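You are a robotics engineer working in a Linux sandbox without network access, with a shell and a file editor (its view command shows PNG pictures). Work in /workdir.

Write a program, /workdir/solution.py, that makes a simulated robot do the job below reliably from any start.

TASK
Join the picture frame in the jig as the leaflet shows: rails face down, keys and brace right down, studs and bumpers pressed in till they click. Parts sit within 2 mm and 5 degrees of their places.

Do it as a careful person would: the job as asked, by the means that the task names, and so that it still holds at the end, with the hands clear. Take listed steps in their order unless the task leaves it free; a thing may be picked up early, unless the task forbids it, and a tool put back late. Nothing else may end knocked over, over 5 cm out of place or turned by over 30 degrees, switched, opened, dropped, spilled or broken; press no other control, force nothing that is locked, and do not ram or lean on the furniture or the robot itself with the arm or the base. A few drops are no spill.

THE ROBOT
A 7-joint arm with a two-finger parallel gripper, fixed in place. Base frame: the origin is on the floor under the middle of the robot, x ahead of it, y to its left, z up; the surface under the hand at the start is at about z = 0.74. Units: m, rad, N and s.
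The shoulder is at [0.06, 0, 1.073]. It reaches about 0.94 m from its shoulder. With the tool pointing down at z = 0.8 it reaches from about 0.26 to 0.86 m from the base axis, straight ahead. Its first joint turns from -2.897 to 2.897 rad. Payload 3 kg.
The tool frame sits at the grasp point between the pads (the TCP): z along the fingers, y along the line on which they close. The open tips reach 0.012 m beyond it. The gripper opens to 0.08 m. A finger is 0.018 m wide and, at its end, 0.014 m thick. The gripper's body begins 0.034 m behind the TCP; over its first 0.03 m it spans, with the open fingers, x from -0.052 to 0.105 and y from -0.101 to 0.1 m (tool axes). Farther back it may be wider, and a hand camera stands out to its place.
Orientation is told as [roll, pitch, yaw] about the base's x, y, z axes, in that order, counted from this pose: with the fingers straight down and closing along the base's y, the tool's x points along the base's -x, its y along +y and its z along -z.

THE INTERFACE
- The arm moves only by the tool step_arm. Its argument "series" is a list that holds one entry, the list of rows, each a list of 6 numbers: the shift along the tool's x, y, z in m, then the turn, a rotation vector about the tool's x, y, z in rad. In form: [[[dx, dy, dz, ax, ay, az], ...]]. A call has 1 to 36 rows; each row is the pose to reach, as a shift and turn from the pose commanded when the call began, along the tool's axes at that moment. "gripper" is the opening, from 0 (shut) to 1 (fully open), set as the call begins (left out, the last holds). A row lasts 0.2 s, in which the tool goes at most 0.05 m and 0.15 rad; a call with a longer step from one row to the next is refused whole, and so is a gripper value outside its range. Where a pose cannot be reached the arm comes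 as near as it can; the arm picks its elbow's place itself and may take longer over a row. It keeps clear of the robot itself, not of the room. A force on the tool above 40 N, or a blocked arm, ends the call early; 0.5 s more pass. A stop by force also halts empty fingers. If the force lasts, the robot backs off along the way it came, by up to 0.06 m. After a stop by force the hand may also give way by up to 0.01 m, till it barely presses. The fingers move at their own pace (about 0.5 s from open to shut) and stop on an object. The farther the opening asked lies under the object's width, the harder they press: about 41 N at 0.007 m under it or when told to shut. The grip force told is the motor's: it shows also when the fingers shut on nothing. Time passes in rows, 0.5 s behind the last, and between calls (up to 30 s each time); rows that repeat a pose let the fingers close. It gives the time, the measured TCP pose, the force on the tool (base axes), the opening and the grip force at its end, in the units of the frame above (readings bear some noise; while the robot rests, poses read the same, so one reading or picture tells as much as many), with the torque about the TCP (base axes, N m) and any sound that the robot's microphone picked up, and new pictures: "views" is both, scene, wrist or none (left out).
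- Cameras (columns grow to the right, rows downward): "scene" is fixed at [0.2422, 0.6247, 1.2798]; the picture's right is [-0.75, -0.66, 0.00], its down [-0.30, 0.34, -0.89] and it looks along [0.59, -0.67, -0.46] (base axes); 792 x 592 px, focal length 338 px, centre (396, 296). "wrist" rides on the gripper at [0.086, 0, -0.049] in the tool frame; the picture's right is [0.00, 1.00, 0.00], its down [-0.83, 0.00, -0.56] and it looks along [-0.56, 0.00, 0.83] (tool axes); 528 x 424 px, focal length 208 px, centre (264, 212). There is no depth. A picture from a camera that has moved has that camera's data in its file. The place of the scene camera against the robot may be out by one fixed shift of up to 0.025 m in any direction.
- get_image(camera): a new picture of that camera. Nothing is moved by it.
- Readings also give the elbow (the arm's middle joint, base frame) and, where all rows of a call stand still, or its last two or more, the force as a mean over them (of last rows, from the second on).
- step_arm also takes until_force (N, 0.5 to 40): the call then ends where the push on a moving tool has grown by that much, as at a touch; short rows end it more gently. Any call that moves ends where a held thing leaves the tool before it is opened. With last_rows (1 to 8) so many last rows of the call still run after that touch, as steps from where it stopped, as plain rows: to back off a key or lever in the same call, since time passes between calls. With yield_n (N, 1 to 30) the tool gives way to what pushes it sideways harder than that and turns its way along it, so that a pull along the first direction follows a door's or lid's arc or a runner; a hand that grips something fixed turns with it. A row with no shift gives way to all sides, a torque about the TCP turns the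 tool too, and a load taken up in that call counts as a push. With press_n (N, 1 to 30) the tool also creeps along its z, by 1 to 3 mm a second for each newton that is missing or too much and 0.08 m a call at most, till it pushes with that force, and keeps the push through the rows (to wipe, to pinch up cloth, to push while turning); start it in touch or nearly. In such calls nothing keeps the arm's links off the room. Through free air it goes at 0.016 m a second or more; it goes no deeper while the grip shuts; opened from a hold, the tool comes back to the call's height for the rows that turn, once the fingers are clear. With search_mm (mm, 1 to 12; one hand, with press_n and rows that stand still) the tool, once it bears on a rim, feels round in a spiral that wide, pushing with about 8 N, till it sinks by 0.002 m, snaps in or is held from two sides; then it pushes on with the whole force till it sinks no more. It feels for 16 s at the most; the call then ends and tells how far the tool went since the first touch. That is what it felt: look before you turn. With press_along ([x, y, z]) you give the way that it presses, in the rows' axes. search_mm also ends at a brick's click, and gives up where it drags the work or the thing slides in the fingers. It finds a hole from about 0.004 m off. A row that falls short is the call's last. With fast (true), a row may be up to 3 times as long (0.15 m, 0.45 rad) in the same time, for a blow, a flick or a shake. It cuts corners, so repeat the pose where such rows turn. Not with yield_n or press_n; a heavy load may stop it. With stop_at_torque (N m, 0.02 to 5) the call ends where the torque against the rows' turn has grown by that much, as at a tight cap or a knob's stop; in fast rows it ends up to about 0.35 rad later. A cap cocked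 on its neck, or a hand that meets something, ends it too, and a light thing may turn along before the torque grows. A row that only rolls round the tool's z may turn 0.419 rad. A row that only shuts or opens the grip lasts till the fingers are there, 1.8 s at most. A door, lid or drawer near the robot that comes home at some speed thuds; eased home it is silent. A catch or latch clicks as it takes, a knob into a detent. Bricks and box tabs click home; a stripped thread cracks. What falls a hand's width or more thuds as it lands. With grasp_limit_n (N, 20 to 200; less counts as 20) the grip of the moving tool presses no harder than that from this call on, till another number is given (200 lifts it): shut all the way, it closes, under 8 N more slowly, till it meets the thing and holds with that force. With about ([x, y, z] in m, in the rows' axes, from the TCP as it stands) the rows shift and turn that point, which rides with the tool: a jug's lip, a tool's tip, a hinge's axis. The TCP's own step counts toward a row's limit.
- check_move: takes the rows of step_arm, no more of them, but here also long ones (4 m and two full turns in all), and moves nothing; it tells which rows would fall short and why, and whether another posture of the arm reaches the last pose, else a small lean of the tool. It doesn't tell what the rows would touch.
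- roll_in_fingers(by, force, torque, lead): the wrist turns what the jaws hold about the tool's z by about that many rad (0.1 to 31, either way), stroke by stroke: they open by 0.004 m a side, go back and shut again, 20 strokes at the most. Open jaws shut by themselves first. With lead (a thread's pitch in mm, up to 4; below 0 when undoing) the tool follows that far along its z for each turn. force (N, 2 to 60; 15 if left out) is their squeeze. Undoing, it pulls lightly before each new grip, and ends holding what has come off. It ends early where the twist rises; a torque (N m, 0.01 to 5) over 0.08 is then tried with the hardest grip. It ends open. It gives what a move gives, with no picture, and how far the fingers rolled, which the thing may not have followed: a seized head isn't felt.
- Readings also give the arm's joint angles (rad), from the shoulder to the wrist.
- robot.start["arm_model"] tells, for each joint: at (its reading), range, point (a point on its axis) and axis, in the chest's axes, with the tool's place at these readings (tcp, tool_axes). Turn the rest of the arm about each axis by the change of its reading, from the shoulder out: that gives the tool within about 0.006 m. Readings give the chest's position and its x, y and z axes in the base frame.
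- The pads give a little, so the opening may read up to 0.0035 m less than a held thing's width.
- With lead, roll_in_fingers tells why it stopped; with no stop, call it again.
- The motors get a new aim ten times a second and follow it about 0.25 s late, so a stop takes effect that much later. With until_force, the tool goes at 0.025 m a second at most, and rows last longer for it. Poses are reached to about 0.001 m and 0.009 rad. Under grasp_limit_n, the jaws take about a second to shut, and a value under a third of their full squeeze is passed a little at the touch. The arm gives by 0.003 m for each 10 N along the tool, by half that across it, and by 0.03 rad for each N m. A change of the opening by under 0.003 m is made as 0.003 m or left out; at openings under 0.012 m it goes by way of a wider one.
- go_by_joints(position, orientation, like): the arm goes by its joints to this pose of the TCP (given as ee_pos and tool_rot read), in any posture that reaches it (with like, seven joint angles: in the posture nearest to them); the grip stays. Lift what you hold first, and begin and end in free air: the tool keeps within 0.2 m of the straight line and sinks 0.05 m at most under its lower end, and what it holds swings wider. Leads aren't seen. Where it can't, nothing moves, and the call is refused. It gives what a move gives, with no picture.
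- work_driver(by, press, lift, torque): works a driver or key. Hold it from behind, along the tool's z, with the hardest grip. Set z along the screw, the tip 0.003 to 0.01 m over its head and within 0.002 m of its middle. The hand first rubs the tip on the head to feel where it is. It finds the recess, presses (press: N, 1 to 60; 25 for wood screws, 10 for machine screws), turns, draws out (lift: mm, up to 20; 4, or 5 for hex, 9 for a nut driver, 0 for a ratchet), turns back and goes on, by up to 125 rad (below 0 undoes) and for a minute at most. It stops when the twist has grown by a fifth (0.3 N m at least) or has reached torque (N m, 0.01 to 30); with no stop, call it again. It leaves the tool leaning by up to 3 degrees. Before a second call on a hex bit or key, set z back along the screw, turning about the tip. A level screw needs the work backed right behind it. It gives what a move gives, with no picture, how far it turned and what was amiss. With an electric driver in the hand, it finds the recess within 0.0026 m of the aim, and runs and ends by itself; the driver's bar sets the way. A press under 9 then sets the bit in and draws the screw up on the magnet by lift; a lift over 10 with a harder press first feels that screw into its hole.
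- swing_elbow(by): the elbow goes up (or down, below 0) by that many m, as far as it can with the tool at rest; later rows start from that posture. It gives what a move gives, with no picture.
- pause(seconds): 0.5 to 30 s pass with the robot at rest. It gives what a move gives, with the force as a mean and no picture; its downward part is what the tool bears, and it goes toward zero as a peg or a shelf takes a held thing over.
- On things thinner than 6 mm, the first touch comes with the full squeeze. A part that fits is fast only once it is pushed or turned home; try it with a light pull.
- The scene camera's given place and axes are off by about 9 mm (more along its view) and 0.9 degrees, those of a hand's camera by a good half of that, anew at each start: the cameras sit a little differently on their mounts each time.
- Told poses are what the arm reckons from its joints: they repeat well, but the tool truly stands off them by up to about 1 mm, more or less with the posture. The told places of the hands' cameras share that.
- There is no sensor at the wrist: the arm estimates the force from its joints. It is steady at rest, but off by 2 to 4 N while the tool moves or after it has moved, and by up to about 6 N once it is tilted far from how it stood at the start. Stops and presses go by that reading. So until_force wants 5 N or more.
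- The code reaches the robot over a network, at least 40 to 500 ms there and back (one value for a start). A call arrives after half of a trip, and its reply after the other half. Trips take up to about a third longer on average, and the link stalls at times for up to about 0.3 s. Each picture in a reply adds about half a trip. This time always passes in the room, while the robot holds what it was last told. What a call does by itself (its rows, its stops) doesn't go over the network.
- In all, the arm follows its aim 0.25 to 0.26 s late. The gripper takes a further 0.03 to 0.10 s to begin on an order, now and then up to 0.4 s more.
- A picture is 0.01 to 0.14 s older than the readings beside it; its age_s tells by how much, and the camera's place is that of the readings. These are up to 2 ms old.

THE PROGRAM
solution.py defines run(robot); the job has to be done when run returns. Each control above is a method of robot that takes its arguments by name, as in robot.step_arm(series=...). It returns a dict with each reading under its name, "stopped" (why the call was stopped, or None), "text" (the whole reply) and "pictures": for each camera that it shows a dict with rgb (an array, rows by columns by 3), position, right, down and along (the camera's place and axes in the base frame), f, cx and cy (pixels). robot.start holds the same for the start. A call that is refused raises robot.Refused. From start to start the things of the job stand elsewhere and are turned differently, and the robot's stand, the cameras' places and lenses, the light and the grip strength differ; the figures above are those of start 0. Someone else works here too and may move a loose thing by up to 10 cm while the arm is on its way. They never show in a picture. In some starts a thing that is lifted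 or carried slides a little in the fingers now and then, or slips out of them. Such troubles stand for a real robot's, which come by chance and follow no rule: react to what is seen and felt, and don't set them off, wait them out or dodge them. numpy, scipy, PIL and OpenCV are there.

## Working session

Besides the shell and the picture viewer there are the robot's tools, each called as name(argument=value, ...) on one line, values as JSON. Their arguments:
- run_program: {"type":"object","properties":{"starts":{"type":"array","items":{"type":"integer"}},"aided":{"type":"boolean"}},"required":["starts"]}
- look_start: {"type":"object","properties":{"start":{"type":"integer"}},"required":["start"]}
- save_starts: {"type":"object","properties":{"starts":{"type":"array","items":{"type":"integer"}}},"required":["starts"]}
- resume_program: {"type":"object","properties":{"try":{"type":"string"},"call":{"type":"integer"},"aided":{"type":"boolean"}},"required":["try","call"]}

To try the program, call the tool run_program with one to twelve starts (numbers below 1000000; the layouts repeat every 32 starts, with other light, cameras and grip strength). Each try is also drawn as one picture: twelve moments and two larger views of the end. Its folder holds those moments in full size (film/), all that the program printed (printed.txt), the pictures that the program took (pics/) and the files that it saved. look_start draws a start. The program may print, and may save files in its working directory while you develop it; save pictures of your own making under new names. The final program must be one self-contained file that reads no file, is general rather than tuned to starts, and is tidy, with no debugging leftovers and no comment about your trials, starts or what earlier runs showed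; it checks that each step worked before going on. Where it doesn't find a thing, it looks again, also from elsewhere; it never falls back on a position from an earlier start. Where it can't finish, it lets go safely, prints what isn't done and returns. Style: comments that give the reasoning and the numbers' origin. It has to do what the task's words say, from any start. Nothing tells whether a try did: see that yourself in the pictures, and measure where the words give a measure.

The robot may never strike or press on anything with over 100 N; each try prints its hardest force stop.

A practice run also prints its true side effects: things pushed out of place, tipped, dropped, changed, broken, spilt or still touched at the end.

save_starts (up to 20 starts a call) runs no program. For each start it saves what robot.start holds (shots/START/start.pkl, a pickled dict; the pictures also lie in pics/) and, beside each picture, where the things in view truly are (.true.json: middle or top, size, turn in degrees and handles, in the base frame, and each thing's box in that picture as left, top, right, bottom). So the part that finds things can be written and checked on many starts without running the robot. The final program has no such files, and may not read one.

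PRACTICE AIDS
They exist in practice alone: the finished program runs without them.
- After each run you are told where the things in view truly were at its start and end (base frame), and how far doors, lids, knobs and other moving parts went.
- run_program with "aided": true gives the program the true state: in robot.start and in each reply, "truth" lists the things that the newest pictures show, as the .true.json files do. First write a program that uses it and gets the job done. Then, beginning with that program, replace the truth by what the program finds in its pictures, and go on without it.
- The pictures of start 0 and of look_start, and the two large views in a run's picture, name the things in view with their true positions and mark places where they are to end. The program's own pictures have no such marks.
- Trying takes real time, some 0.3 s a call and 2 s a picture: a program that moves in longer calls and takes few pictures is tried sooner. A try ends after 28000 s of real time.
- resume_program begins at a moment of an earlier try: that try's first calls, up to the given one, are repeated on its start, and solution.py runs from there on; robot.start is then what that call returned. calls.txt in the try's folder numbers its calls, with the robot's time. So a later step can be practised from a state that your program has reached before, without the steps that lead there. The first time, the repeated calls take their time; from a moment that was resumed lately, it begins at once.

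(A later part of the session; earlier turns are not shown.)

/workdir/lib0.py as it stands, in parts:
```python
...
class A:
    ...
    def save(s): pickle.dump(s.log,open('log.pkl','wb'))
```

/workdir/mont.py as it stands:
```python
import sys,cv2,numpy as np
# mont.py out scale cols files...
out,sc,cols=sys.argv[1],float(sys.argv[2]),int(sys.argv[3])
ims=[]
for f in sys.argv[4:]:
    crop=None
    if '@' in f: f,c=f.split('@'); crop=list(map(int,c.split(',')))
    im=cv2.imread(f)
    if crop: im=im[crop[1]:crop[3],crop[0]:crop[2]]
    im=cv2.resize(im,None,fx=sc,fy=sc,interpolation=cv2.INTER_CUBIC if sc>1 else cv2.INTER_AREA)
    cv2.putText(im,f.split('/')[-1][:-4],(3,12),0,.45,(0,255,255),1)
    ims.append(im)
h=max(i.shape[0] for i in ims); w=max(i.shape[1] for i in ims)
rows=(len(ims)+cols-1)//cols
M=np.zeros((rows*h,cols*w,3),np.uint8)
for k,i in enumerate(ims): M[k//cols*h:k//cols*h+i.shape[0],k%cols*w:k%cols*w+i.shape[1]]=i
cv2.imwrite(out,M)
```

run_program(starts=[0])

```text
start 0: the program ran to its end; ended at 252 s after 125 calls; force stops 0; side effects: none; picture: runs/005_start0/film.png
truly, at the start (base frame, m): bottom rail middle [0.699, 0.373, 0.759], turned 166.0 degrees; plain rail middle [0.675, 0.296, 0.759], turned 0.0 degrees; short rail middle [0.737, 0.232, 0.759], turned 167.0 degrees; short rail middle [0.725, -0.224, 0.759], turned 0.0 degrees; dovetail key middle [0.56, -0.415, 0.768], turned -90.0 degrees; dovetail key middle [0.61, -0.415, 0.768], turned -90.0 degrees; dovetail key middle [0.66, -0.415, 0.768], turned -90.0 degrees; dovetail key middle [0.71, -0.415, 0.768], turned -90.0 degrees; pine brace middle [0.757, -0.314, 0.756], turned -108.0 degrees; hanging stud middle [0.486, -0.264, 0.748],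 turned -115.0 degrees; rubber bumper middle [0.511, 0.253, 0.759], turned -38.0 degrees; hanging stud middle [0.586, -0.345, 0.757], turned 119.0 degrees; rubber bumper middle [0.493, 0.129, 0.75], turned -118.0 degrees; corner jig middle [0.655, -0.03, 0.759], turned -90.0 degrees; green work board middle [0.675, -0.03, 0.751], turned -90.0 degrees
truly, at the end (base frame, m): bottom rail middle [0.699, 0.373, 0.759], turned 166.0 degrees; plain rail middle [0.675, 0.296, 0.759], turned 0.0 degrees; short rail middle [0.737, 0.232, 0.759], turned 167.0 degrees; short rail middle [0.725, -0.224, 0.759], turned 0.0 degrees; pine brace middle [0.757, -0.314, 0.756], turned -108.0 degrees; hanging stud middle [0.486, -0.264, 0.748], turned -115.0 degrees; rubber bumper middle [0.511, 0.253, 0.759], turned -38.0 degrees; hanging stud middle [0.586, -0.345, 0.757], turned 119.0 degrees; rubber bumper middle [0.493, 0.129, 0.75], turned -118.0 degrees
0.2934, 0.8026] [0.0, 0.0, 0.005] None [1.6, 0.9, -1.2] 0.08 0.1 
 go [ 0.7201 -0.2934  0.86  ] -> [0.7207, -0.2933, 0.8603] [0.0, 0.0, 0.005] None [1.2, 0.7, 0.7] 0.08 0.0 
 go [ 0.7101 -0.3653  0.86  ] -> [0.7102, -0.3651, 0.8597] [-0.001, 0.004, -1.298] None [1.2, 2.0, -1.0] 0.08 0.1 
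brace go [ 0.7101 -0.3653  0.803 ] -> [0.7097, -0.3654, 0.8033] [0.002, -0.003, -1.304] None [-0.1, 1.8, 0.9] 0.08 0.2 
brace go [ 0.698  -0.3219  0.803 ] -> [0.6984, -0.3219, 0.8028] [0.002, -0.003, -1.304] None [0.8, -0.4, -0.9] 0.08 0.1 
 go [ 0.6984 -0.3219  0.86  ] -> [0.6983, -0.3221, 0.8602] [0.002, -0.003, -1.304] None [0.9, 1.4, -0.9] 0.08 0.1 
 go [ 0.745 -0.224  0.86 ] -> [0.7446, -0.2241, 0.86] [0.0, 0.005, 0.007] None [1.1, 1.0, -0.2] 0.08 0.0 
short go [ 0.745 -0.224  0.803] -> [0.7455, -0.2239, 0.803] [0.002, -0.004, -0.002] None [-0.8, 0.7, -0.4] 0.08 0.2 
short go [ 0.7   -0.224  0.803] -> [0.6997, -0.2235, 0.8029] [0.0, 0.002, -0.002] None [1.1, 2.2, 0.1] 0.08 0.1 
 go [ 0.6997 -0.2235  0.86  ] -> [0.6997, -0.2241, 0.8598] [0.0, 0.003, -0.002] None [0.7, -0.4, -0.4] 0.08 0.1 
 go [ 0.6901 -0.2963  0.86  ] -> [0.6906, -0.2961, 0.8599] [0.004, -0.003, -1.298] None [0.5, 2.3, 0.9] 0.08 0.1 
short go [ 0.6901 -0.2963  0.803 ] -> [0.6891, -0.2964, 0.8035] [0.0, 0.004, -1.299] None [-0.7, 1.1, -0.6] 0.08 0.1 
short go [ 0.678  -0.2529  0.803 ] -> [0.6778, -0.2529, 0.8033] [-0.005, 0.0, -1.305] None [1.4, 0.9, -0.5] 0.08 0.2 
 go [ 0.6778 -0.2529  0.9   ] -> [0.6781, -0.2526, 0.8996] [-0.005, 0.0, -1.305] None [0.1, 2.0, -0.9] 0.08 0.1 
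 go [0.5 0.1 1. ] -> [0.4985, 0.0998, 0.9992] [0.0, -0.002, 0.002] None [2.2, 1.7, 0.4] 0.08 0.2 
hand go [0.44 0.4  1.07] -> [0.4398, 0.4002, 1.0693] [0.0, 0.0, 0.002] None [0.2, -0.1, 0.0] 0.08 0.0 
hand go [0.44 0.4  1.07] -> [0.4402, 0.3996, 1.07] [0.0, -0.003, -0.852] None [-0.2, 1.7, -0.5] 0.08 0.0 
hand go [0.44 0.4  1.07] -> [0.4398, 0.4001, 1.0701] [0.002, 0.0, 0.722] None [1.2, 1.0, -0.4] 0.08 0.0 
hand go [0.44 0.4  1.07] -> [0.4398, 0.4001, 1.0703] [0.003, 0.0, 1.571] None [0.9, 2.0, -1.1] 0.08 0.1 
hand go [0.44 0.4  1.07] -> [0.4401, 0.3995, 1.0705] [0.001, 0.0, 0.719] None [-1.2, 0.5, -0.2] 0.0601 0.1 
hand go [0.44 0.4  1.07] -> [0.4406, 0.4002, 1.0694] [0.001, 0.0, 0.719] None [-1.4, 0.9, 0.7] 0.0399 0.1 
hand go [0.44 0.4  1.07] -> [0.4395, 0.4003, 1.0704] [-0.007, 0.0, 0.719] None [-0.4, 1.1, -0.9] 0.0199 0.0 
hand go [0.44 0.4  1.07] -> [0.44, 0.3998, 1.07] [0.001, 0.0, 0.719] None [-1.4, 0.7, -0.6] 0.0 31.7
```

```bash
cd /workdir; ls runs/005_start0; cp runs/005_start0/log.pkl data0.pkl; grep -v None runs/005_start0/printed.txt; python3 - <<'E'
import pickle,cv2,numpy as np
L=pickle.load(open('data0.pkl','rb'))
print([(i,t) for i,(t,_) in enumerate(L)])
import os; os.makedirs('d0',exist_ok=True)
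for i,(t,r) in enumerate(L):
    for c,p in r['pictures'].items(): cv2.imwrite(f'd0/{i}{c[0]}.png',p['rgb'][...,::-1])
# rectify leaflet
r=L[4][1]; print(r.keys())
ims=[cv2.rotate(L[i][1]['pictures']['wrist']['rgb'][20:290,100:430,::-1].copy(),cv2.ROTATE_180) for i in range(9)]
M=np.vstack([np.hstack(ims[3*k:3*k+3]) for k in (2,1,0)])
cv2.imwrite('/tmp/a.png',cv2.resize(M,None,fx=1.6,fy=1.6,interpolation=cv2.INTER_CUBIC))
E
```

```text
calls.txt
film
film.png
log.pkl
pics
printed.txt
solution.py
[(0, 'leaf'), (1, 'leaf'), (2, 'leaf'), (3, 'leaf'), (4, 'leaf'), (5, 'leaf'), (6, 'leaf'), (7, 'leaf'), (8, 'leaf'), (9, 'jig'), (10, 'jig'), (11, 'jig'), (12, 'jig'), (13, 'jig'), (14, 'jig'), (15, 'jig'), (16, 'jig'), (17, 'jig'), (18, 'jig'), (19, 'jig'), (20, 'jig'), (21, 'corner'), (22, 'corner'), (23, 'corner'), (24, 'corner'), (25, 'corner'), (26, 'corner'), (27, 'plain'), (28, 'plain'), (29, 'plain'), (30, 'plain'), (31, 'plain'), (32, 'plain'), (33, 'plainmid'), (34, 'plainmid'), (35, 'plainmid'), (36, 'plainmid'), (37, 'plainmid'), (38, 'plainmid'), (39, 'bottom'), (40, 'bottom'), (41, 'bottom'), (42, 'bottom'), (43, 'bumper'), (44, 'bumper'), (45, 'bumper'), (46, 'bumper'), (47, 'bholder'), (48, 'bholder'), (49, 'stud'), (50, 'stud'), (51, 'stud'), (52, 'stud'), (53, 'stud'), (54, 'stud'), (55, 'key'), (56, 'key'), (57, 'key'), (58, 'key'), (59, 'brace'), (60, 'brace'), (61, 'brace'), (62, 'brace'), (63, 'short'), (64, 'short'), (65, 'short'), (66, 'short'), (67, 'hand'), (68, 'hand'), (69, 'hand'), (70, 'hand'), (71, 'hand'), (72, 'hand'), (73, 'hand'), (74, 'hand')]
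dict_keys(['stopped', 'text', 'time_s', 'ee_pos', 'tool_rot', 'contact_force', 'ft_torque', 'grip_width', 'gripper_force', 'joint angles', 'elbow', 'out of reach, approached as far as the arm can', "joints allow a turn about the tool's z of", 'chest position', 'chest axes', 'pictures'])
```

View /tmp/a.png

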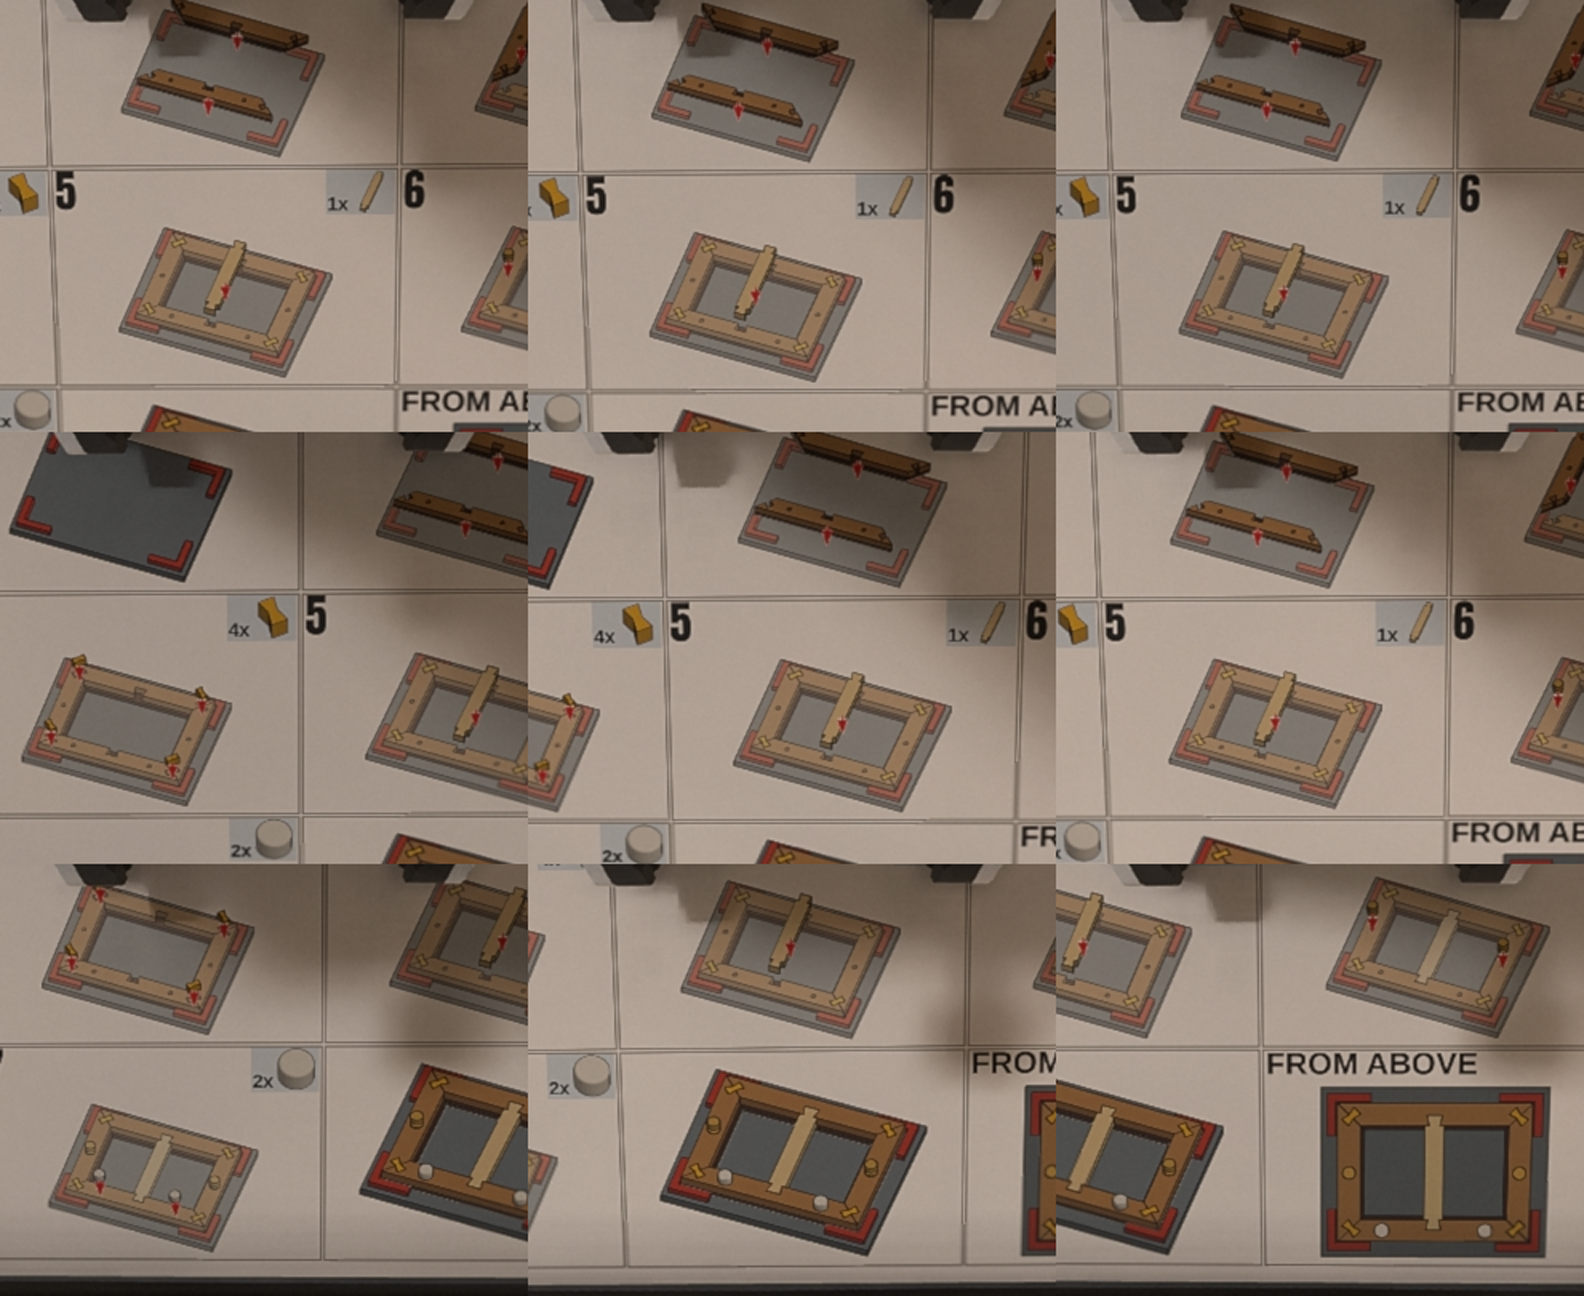

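```bash
cd /workdir; python3 mont.py /tmp/a.png 1 3 d0/67s.png@150,0,650,450 d0/68s.png@150,0,650,450 d0/69s.png@150,0,650,450 d0/70s.png@150,0,650,450 d0/74s.png@150,0,650,450 d0/74w.png; python3 mont.py /tmp/b.png 2 3 d0/22w.png@130,0,390,200 d0/28w.png@130,0,390,200 d0/34w.png@130,0,390,200 d0/44w.png@130,0,390,200 d0/46w.png@130,0,390,200 d0/52w.png@130,0,390,200 d0/56w.png@130,0,390,200 d0/58w.png@130,0,390,200 d0/62w.png@130,0,390,200
```

```text
(no output)
```

View /tmp/a.png

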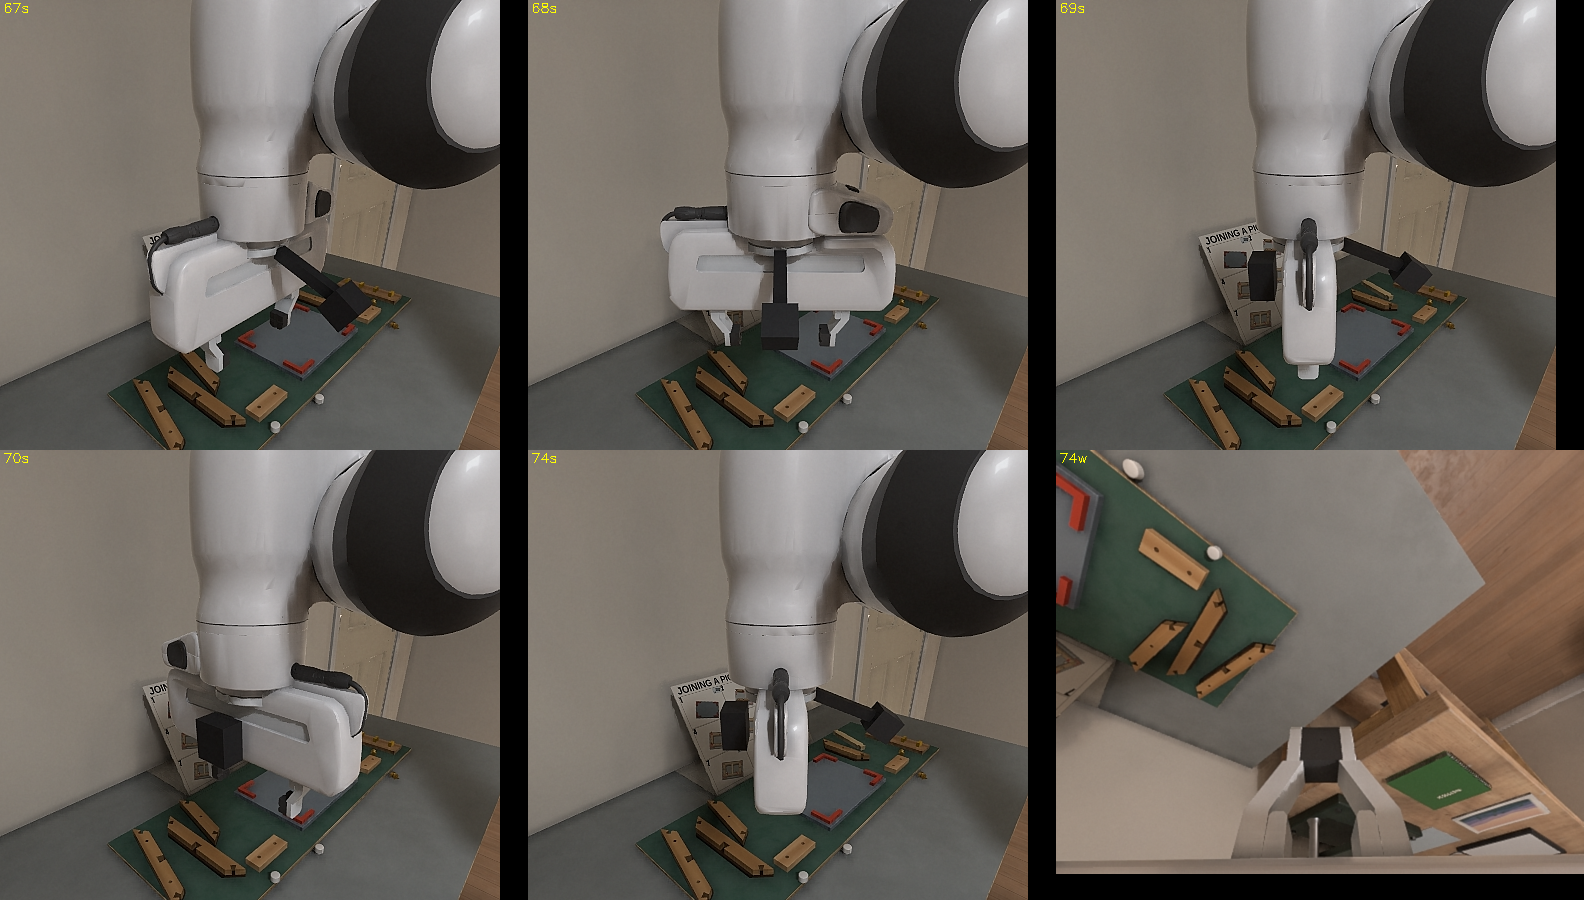

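View /tmp/b.png

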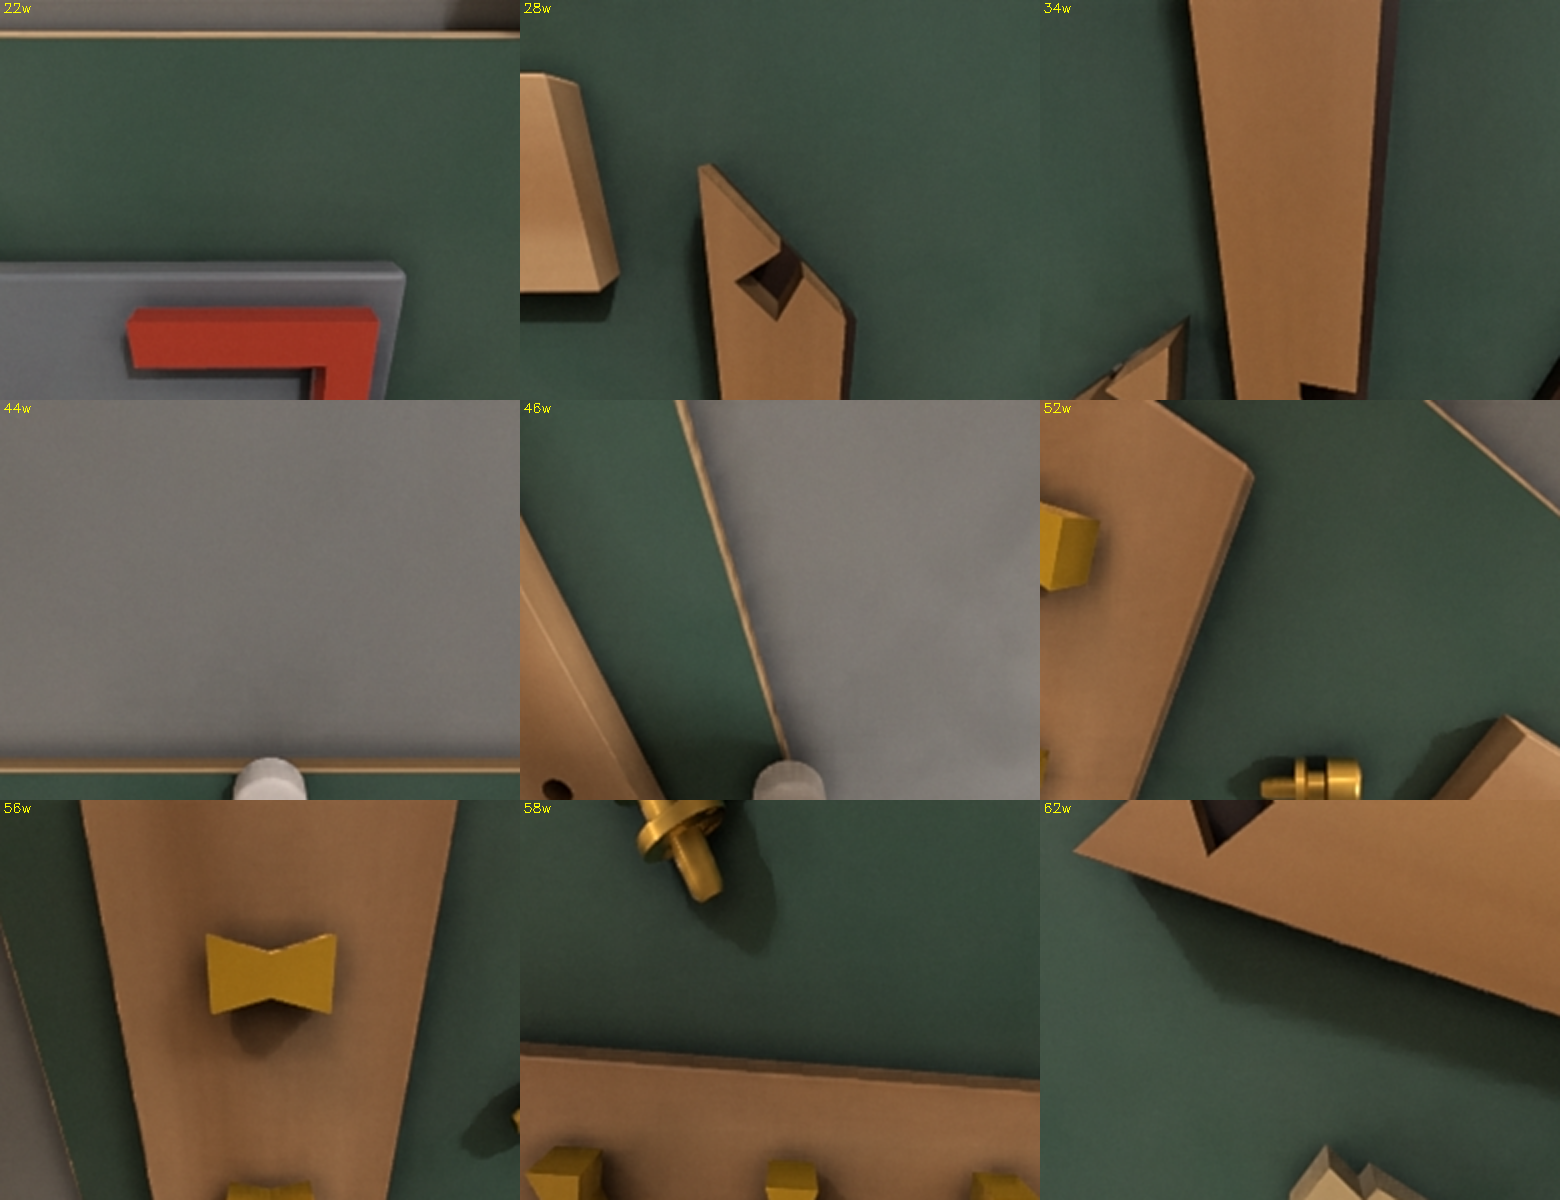

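```bash
cd /workdir; cat > geo.py <<'E'
import numpy as np, cv2, pickle
from scipy.spatial.transform import Rotation as Rot
from scipy.optimize import least_squares
from scipy import ndimage as ndi
class View:
    def __init__(s,pic):
        s.rgb=pic['rgb']; s.im=pic['rgb'].astype(np.float32)
        s.p0=np.array(pic['position'],float)
        M=np.array([pic['right'],pic['down'],pic['along']],float).T
        u,_,v=np.linalg.svd(M); s.M0=u@v
        s.f0,s.c0=pic['f'],np.array([pic['cx'],pic['cy']])
        s.set(np.zeros(8))
    def set(s,c):
        s.p=s.p0+s.M0@c[:3]; s.M=s.M0@Rot.from_rotvec(c[3:6]).as_matrix(); s.f=s.f0*(1+c[6]); s.k=c[7]
    def proj(s,P):
        q=(P-s.p)@s.M; n=q[...,:2]/q[...,2:]
        return s.c0-.5+s.f*n*(1+s.k*(n**2).sum(-1,keepdims=True))
    def rect(s,c,yaw,z,w,h,res):
        xs=(np.arange(int(w/res))+.5)*res-w/2; ys=h/2-(np.arange(int(h/res))+.5)*res
        X,Y=np.meshgrid(xs,ys); ca,sa=np.cos(yaw),np.sin(yaw)
        P=np.stack([c[0]+ca*X-sa*Y,c[1]+sa*X+ca*Y,np.full_like(X,z)],-1)
        uv=s.proj(P).astype(np.float32)
        return cv2.remap(s.rgb,uv[...,0],uv[...,1],cv2.INTER_CUBIC)
def sample(im,uv):
    sh=uv.shape[:-1]; uv=uv.reshape(sh[0],-1,2).astype(np.float32)
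    return np.stack([ndi.map_coordinates(im[...,c],[uv[...,1],uv[...,0]],order=1,mode='nearest') for c in range(3)],-1).reshape(*sh,3)
def hand_mask(uv):
    u,v=uv[...,0],uv[...,1]
    return (u<4)|(u>523)|(v<4)|(v>395)|((v>268)&(np.abs(u-264)>70)&(np.abs(u-264)<140+(v-268)*1.1))
def seg_pts(segs,n):
    # segs: list of (A,B); n: samples for each
    P=[];T=[]
    for (A,B),k in zip(segs,n):
        t=(np.arange(k)+1)/(k+1)
        P.append(A+t[:,None]*(B-A)); T.append(np.tile((B-A)/np.linalg.norm(B-A),(k,1)))
    return np.vstack(P),np.vstack(T)
def measure(v,P,T,r,thr=5):
    uv=v.proj(P); t=v.proj(P+1e-4*T)-uv; t/=np.linalg.norm(t,axis=1,keepdims=True); n=t[:,::-1]*[1,-1]
    o=np.arange(-r-1,r+1.01,.25)
    g=uv[:,None,None]+o[None,:,None,None]*n[:,None,None]+np.array([-1,0,1])[None,None,:,None]*t[:,None,None]
    pr=sample(v.im,g).mean(2)
    d=np.linalg.norm(ndi.gaussian_filter1d(pr,2.4,axis=1,order=1,mode='nearest'),axis=2)*4
    k=d[:,4:-4].argmax(1)+4; i=np.arange(len(k)); a,b,c=d[i,k-1],d[i,k],d[i,k+1]
    off=o[k]+.25*.5*(a-c)/np.minimum(a-2*b+c,-1e-6)
    ok=(b>=a)&(b>=c)&(b>thr)&~hand_mask(uv)&((P-v.p)@v.M[:,2]>.02)
    return uv+off[:,None]*n,n,ok,b
def pose2(x,y,a):
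    c,s=np.cos(a),np.sin(a); return np.array([[c,-s,0],[s,c,0],[0,0,1]]),np.array([x,y,0])
def ring(poly,z): 
    p=np.c_[np.array(poly,float),np.full(len(poly),z)]; return [(p[i],p[(i+1)%len(p)]) for i in range(len(p))]
def draw(v,segs,sc=3):
    im=cv2.resize(v.rgb[...,::-1],None,fx=sc,fy=sc,interpolation=cv2.INTER_CUBIC)
    for A,B in segs:
        a,b=(v.proj(np.array([A,B]))+.5)*sc-.5
        cv2.line(im,tuple((a*16).astype(int)),tuple((b*16).astype(int)),(255,255,0),1,cv2.LINE_AA,4)
    return im
E
cat > cal0.py <<'E'
from geo import *
L=pickle.load(open('data0.pkl','rb'))
V=[View(r['pictures']['wrist']) for t,r in L]
ims=[V[i].rect([.655,-.03],-np.pi/2,.770,.3,.24,.0005) for i in (9,10,13,19)]
cv2.imwrite('/tmp/a.png',np.vstack([np.hstack(ims[:2]),np.hstack(ims[2:])])[...,::-1])
E
python3 cal0.py
```

```text
(no output)
```

View /tmp/a.png

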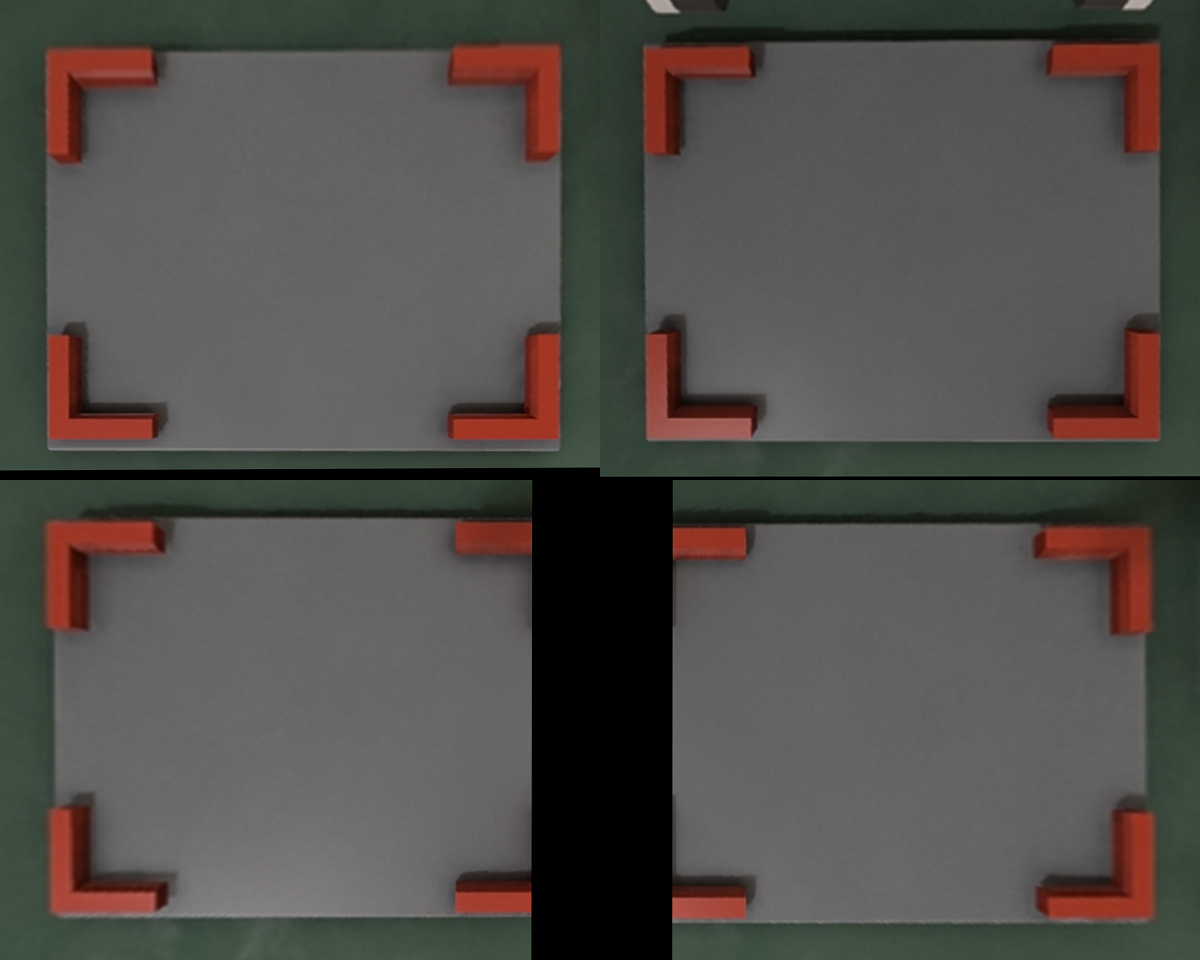

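```bash
cd /workdir; cat > cal0.py <<'E'
from geo import *
L=pickle.load(open('data0.pkl','rb'))
V=[View(r['pictures']['wrist']) for t,r in L]
def jig_edges(g):
    a,b,t,l,zt,zb=g
    out=[]
    for sx in (1,-1):
        for sy in (1,-1):
            poly=np.array([(a+t,b+t),(a-l,b+t),(a-l,b),(a,b),(a,b-l),(a+t,b-l)])*[sx,sy]
            if sx*sy<0: poly=poly[::-1]
            out+=list(zip(ring(poly,zt),ring(poly,zb)))
    return out
def fit(ids,x0,free,rs=(6,4,2,1.5,1.5),verbose=True):
    x=x0.copy()
    for r in rs:
        obs=[]
        for i in ids:
            v=V[i]; v.set(x[:8]); R,t=pose2(*x[8:11])
            for e,((A,B),(C,D)) in enumerate(jig_edges(x[11:17])):
                A,B,C,D=[R@p+t for p in (A,B,C,D)]
                nrm=np.cross(B-A,[0,0,1]); front=nrm@(v.p-A)>0
                if min((np.array([A,B])-v.p)@v.M[:,2])<.03: continue
                lp=np.linalg.norm(np.subtract(*v.proj(np.array([A,B]))))
                k=int(min(lp/4,8))
                if k<1: continue
                s=(np.arange(k)+1)/(k+1); P=A+s[:,None]*(B-A); T=np.tile((B-A)/np.linalg.norm(B-A),(k,1))
                m,n,ok,st=measure(v,P,T,r,thr=8)
                side=np.abs(((v.proj(P+C-A)-v.proj(P))*n).sum(1))
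                if front: ok&=(side>3.5)&(r<3)
                out=np.sign(((v.proj(P+1e-3*nrm/np.linalg.norm(nrm))-v.proj(P))*n).sum(1))
                for j in np.where(ok)[0]: obs.append((i,e,s[j],*m[j],*(n[j]*out[j]),front))
        O=np.array(obs)
        def res(y):
            z=x.copy(); z[free]=y
            R,t=pose2(*z[8:11]); E=np.array([e[0] for e in jig_edges(z[11:17])])[O[:,1].astype(int)]
            P=(E[:,0]+O[:,2:3]*(E[:,1]-E[:,0]))@R.T+t
            r_=np.zeros(len(O))
            for i in ids:
                k=O[:,0]==i; V[i].set(z[:8]); r_[k]=((O[k,3:5]-V[i].proj(P[k]))*O[k,5:7]).sum(1)-z[17]*(1-O[k,7])
            return r_
        sol=least_squares(res,x[free],loss='soft_l1',f_scale=.3,x_scale='jac'); x[free]=sol.x
    rr=sol.fun
    if verbose:
        print('n',len(rr),'rms',np.median(abs(rr))*1.48,'cam mm',np.round(x[:3]*1e3,2),'deg',np.round(np.degrees(x[3:6]),2),'f,k',np.round(x[6:8],4),'\n jig',np.round(x[8:10]*1e3,2),np.round(np.degrees(x[10]),2),'g',np.round(x[11:17]*1e3,2),'bias',round(x[17],2))
        print(' per view',[round(np.median(abs(rr[O[:,0]==i]))*1.48,2) for i in ids])
    return x
if __name__=='__main__':
    x0=np.r_[np.zeros(8),.655,-.03,-np.pi/2,.1155,.0855,.010,.043,.770,.758,0]
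    ids=list(range(9,27))
    x=fit(ids[:12],x0,[0,1,2,3,4,5,8,9,10,15])
    x=fit(ids,x,[0,1,2,3,4,5,8,9,10,11,12,13,14,15,17],rs=(3,2,1.5,1.5))
    np.save('cal0.npy',x)
    x=fit(ids,x,[0,1,2,3,4,5,6,7,8,9,10,11,12,13,14,15,17],rs=(2,1.5))
    np.save('cal0b.npy',x)
E
time python3 cal0.py
```

```text
n 1120 rms 0.5375669249934325 cam mm [-1.25  1.48  5.08] deg [0.15 0.33 0.83] f,k [0. 0.] 
 jig [655.03 -30.21] -90.53 g [115.5   85.5   10.    43.   770.26 758.  ] bias 0.0
 per view [np.float64(0.59), np.float64(1.12), np.float64(0.56), np.float64(0.38), np.float64(0.36), np.float64(0.31), np.float64(0.57), np.float64(0.47), np.float64(0.46), np.float64(0.35), np.float64(0.28), np.float64(0.88)]
n 1501 rms 0.33119048758881464 cam mm [-0.71  2.12  1.1 ] deg [0.07 0.38 0.25] f,k [0. 0.] 
 jig [654.93 -30.27] -89.94 g [117.28  87.26  10.16  41.78 770.47 758.  ] bias 0.33
 per view [np.float64(0.3), np.float64(0.99), np.float64(0.31), np.float64(0.32), np.float64(0.31), np.float64(0.25), np.float64(0.29), np.float64(0.23), np.float64(0.22), np.float64(0.27), np.float64(0.35), np.float64(1.05), np.float64(0.32), np.float64(0.33), np.float64(0.21), np.float64(0.67), np.float64(0.27), np.float64(0.44)]
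n 1543 rms 0.3171981382552208 cam mm [-0.68  2.19  1.05] deg [0.09 0.39 0.22] f,k [-0.0012  0.0011] 
 jig [654.92 -30.25] -89.91 g [117.35  87.33  10.1   41.84 770.51 758.  ] bias 0.39
 per view [np.float64(0.28), np.float64(0.94), np.float64(0.31), np.float64(0.3), np.float64(0.35), np.float64(0.27), np.float64(0.31), np.float64(0.22), np.float64(0.22), np.float64(0.27), np.float64(0.32), np.float64(1.08), np.float64(0.29), np.float64(0.26), np.float64(0.16), np.float64(0.67), np.float64(0.21), np.float64(0.41)]
real	0m2.225s
user	0m3.454s
sys	0m0.215s
```

```bash
cd /workdir; cat > cal1.py <<'E'
from cal0 import *
x=np.load('cal0.npy')
for i in range(9,27):
    y=fit([i],x,[0,1,2,3,4,5] if i<21 else [0,1,2],rs=(3,2,1.5),verbose=False)
    d=y-x; v=V[i]; v.set(y[:8]); r=L[i][1]
    # shift of jig centre as seen
    c=np.array([.655,-.03,.77]) if i<21 else np.array([.57,.08,.77])
    uv=v.proj(c); v.set(x[:8]); ray=v.M@np.r_[(uv-v.c0+.5)/v.f,1]; q=v.p+ray*(c[2]-v.p[2])/ray[2]
    print(i,np.round(v.M0@d[:3]*1e3,2),np.round(np.degrees(v.M0@d[3:6]),2),'err',np.round((q-c)*1e3,2)[:2],r['tool_rot'],r['joint angles'],r['pictures']['wrist']['age_s'],[k for k in r if 'reach' in k])
E
python3 cal1.py; sed -n 11,24p runs/005_start0/printed.txt
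```

```text
9 [ 0.19  0.01 -0.1 ] [-0.01  0.08  0.03] err [ 0.17 -0.  ] [0.003, 0.002, 0.005] [-0.075, 0.365, 0.026, 1.993, -0.009, 0.787, -0.049] 0.119 []
10 [-0.15  0.04 -0.28] [-0.1   0.17 -0.01] err [0.71 0.29] [0.002, 0.398, 0.0] [-0.052, 0.841, 0.017, 1.243, -0.026, 1.457, -0.03] 0.125 []
11 [0.41 0.39 0.69] [-0.09  0.11  0.03] err [-0.12 -0.24] [0.002, 0.002, 0.798] [-0.194, 0.36, 0.164, 2.011, -0.082, 0.782, -0.778] 0.126 []
12 [-0.2   1.58 -0.42] [-0.3 -0.1 -0.1] err [-0.12 -0.63] [-0.004, 0.4, 0.797] [0.037, 0.693, 0.084, 1.52, -0.321, 1.264, -0.539] 0.108 []
13 [ 2.08  1.52 -1.91] [0.11 0.24 0.14] err [-1.11 -1.24] [-0.002, -0.001, 1.569] [-0.319, 0.347, 0.297, 2.04, -0.141, 0.771, -1.508] 0.132 []
14 [-1.41  1.72 -0.4 ] [-0.34 -0.41 -0.08] err [ 0.05 -0.61] [0.0, 0.403, 1.574] [0.007, 0.45, 0.159, 1.97, -0.616, 0.894, -0.99] 0.125 []
15 [ 0.44  0.37 -0.06] [-0.03  0.1  -0.  ] err [-0.01 -0.27] [0.007, -0.001, 0.0] [-0.099, 0.365, 0.051, 1.998, -0.016, 0.78, -0.04] 0.111 []
16 [ 0.35 -0.   -0.19] [-0.04  0.07 -0.05] err [-0.14  0.13] [0.0, 0.405, -0.002] [-0.065, 0.846, 0.037, 1.232, -0.04, 1.468, -0.021] 0.127 []
17 [0.38 0.26 0.31] [ 0.02  0.1  -0.02] err [-0.08 -0.25] [0.002, 0.002, -0.798] [0.028, 0.356, -0.096, 2.009, 0.051, 0.778, 0.702] 0.117 []
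18 [-0.32 -1.39 -0.38] [ 0.26 -0.15  0.12] err [-0.16  0.57] [-0.002, 0.394, -0.799] [-0.162, 0.717, -0.031, 1.471, 0.251, 1.292, 0.499] 0.133 []
19 [ 1.89  1.2  -1.06] [-0.4   0.24 -0.2 ] err [-0.81 -0.05] [-0.004, -0.002, -1.571] [0.157, 0.349, -0.234, 2.03, 0.112, 0.778, 1.428] 0.127 []
20 [ 1.54  2.4  -0.9 ] [-0.61  0.44 -0.26] err [-0.14 -0.34] [0.005, 0.406, -1.567] [-0.159, 0.478, -0.105, 1.913, 0.559, 0.937, 0.935] 0.13 []
21 [ 0.03  0.04 -0.02] [0. 0. 0.] err [-0.03 -0.04] [-0.004, 0.002, 0.0] [0.094, 0.572, 0.031, 2.016, -0.038, 0.557, 0.154] 0.112 []
22 [ 0.23  0.13 -0.09] [0. 0. 0.] err [-0.19 -0.12] [0.002, -0.003, 0.0] [0.096, 0.482, 0.037, 2.192, -0.035, 0.464, 0.159] 0.116 []
23 [ 0.09  0.04 -0.13] [0. 0. 0.] err [-0.1  -0.02] [0.002, 0.0, 1.304] [0.003, 0.508, 0.244, 2.164, -0.248, 0.496, -0.867] 0.119 []
24 [ 0.07 -0.02 -0.33] [0. 0. 0.] err [-0.06  0.25] [-0.004, -0.007, 1.295] [-0.072, 0.464, 0.239, 2.25, -0.239, 0.445, -0.935] 0.127 []
25 [ 0.14 -0.13  0.01] [0. 0. 0.] err [-0.14  0.13] [0.0, 0.002, -1.302] [0.159, 0.459, -0.141, 2.241, 0.148, 0.45, 1.203] 0.123 []
26 [0.18 0.21 0.13] [0. 0. 0.] err [-0.19 -0.13] [0.0, 0.002, -1.302] [0.237, 0.436, -0.134, 2.279, 0.141, 0.431, 1.288] 0.127 []
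 go [ 0.65 -0.03  0.98] -> [0.6494, -0.0298, 0.9794] [-0.004, -0.004, -0.004] None [0.7, 1.0, -0.9] 0.08 0.1 
jig go [ 0.6659 -0.03    0.9177] -> [0.6663, -0.03, 0.918] [0.003, 0.002, 0.005] None [0.8, 1.9, -0.8] 0.08 0.0 
jig go [ 0.7255 -0.03    0.881 ] -> [0.7256, -0.0302, 0.8812] [0.002, 0.398, 0.0] None [1.2, 1.8, -0.8] 0.08 0.0 
jig go [ 0.6626 -0.0221  0.9177] -> [0.6621, -0.0222, 0.9173] [0.002, 0.002, 0.798] None [0.8, 1.8, -1.5] 0.08 0.1 
jig go [0.7041 0.0206 0.881 ] -> [0.7045, 0.021, 0.8808] [-0.004, 0.4, 0.797] None [-0.7, 1.5, -0.7] 0.08 0.0 
jig go [ 0.655  -0.0191  0.9177] -> [0.6552, -0.0198, 0.9188] [-0.002, -0.001, 1.569] None [0.0, 1.6, -1.6] 0.08 0.1 
jig go [0.6551 0.0405 0.881 ] -> [0.655, 0.041, 0.8811] [0.0, 0.403, 1.574] None [-1.3, 1.7, 0.1] 0.08 0.0 
jig go [ 0.6659 -0.03    0.9177] -> [0.6655, -0.0306, 0.9166] [0.007, -0.001, 0.0] None [0.4, 3.6, -2.0] 0.08 0.0 
jig go [ 0.7255 -0.03    0.881 ] -> [0.7258, -0.0297, 0.8809] [0.0, 0.405, -0.002] None [1.2, 1.9, 0.8] 0.08 0.0 
jig go [ 0.6626 -0.0379  0.9177] -> [0.6621, -0.0375, 0.918] [0.002, 0.002, -0.798] None [1.6, 1.2, -0.3] 0.08 0.1 
jig go [ 0.7041 -0.0806  0.881 ] -> [0.704, -0.0813, 0.8807] [-0.002, 0.394, -0.799] None [1.4, 2.0, -0.6] 0.08 0.0 
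jig go [ 0.655  -0.0409  0.9177] -> [0.6556, -0.0412, 0.9184] [-0.004, -0.002, -1.571] None [1.8, -0.3, -1.1] 0.08 0.1 
jig go [ 0.6551 -0.1005  0.881 ] -> [0.6557, -0.0998, 0.8814] [0.005, 0.406, -1.567] None [1.2, 2.2, -0.6] 0.08 0.0 
 go [ 0.6557 -0.0998  0.86  ] -> [0.6547, -0.1002, 0.8594] [0.003, 0.407, -1.569] None [0.7, 2.1, -0.4] 0.08 0.1 
```

```bash
cd /workdir; cat > /tmp/v.py <<'E'
import sys; sys.path.insert(0,'.')
from cal0 import *
x=np.load('cal0.npy')
ims=[]
for i in (22,24,26,23):
    v=V[i]; v.set(x[:8]); R,t=pose2(*x[8:11])
    segs=[[R@p+t for p in e] for ee in jig_edges(x[11:17]) for e in ee[:1]]
    segs=[s for s in segs if np.hypot(s[0][0]-.57,s[0][1]-.08)<.08]
    c=v.proj(np.array([.575,.075,.765])).astype(int)
    a=cv2.resize(v.rgb[...,::-1],None,fx=4,fy=4,interpolation=cv2.INTER_CUBIC)
    u0,v0=max(0,c[0]-95)*4,max(0,c[1]-75)*4
    ims.append(cv2.convertScaleAbs(a[v0:v0+600,u0:u0+760],alpha=1.6))
cv2.imwrite('/tmp/a.png',np.vstack([np.hstack(ims[:2]),np.hstack(ims[2:])]))
E
python3 /tmp/v.py
```

```text
(no output)
```

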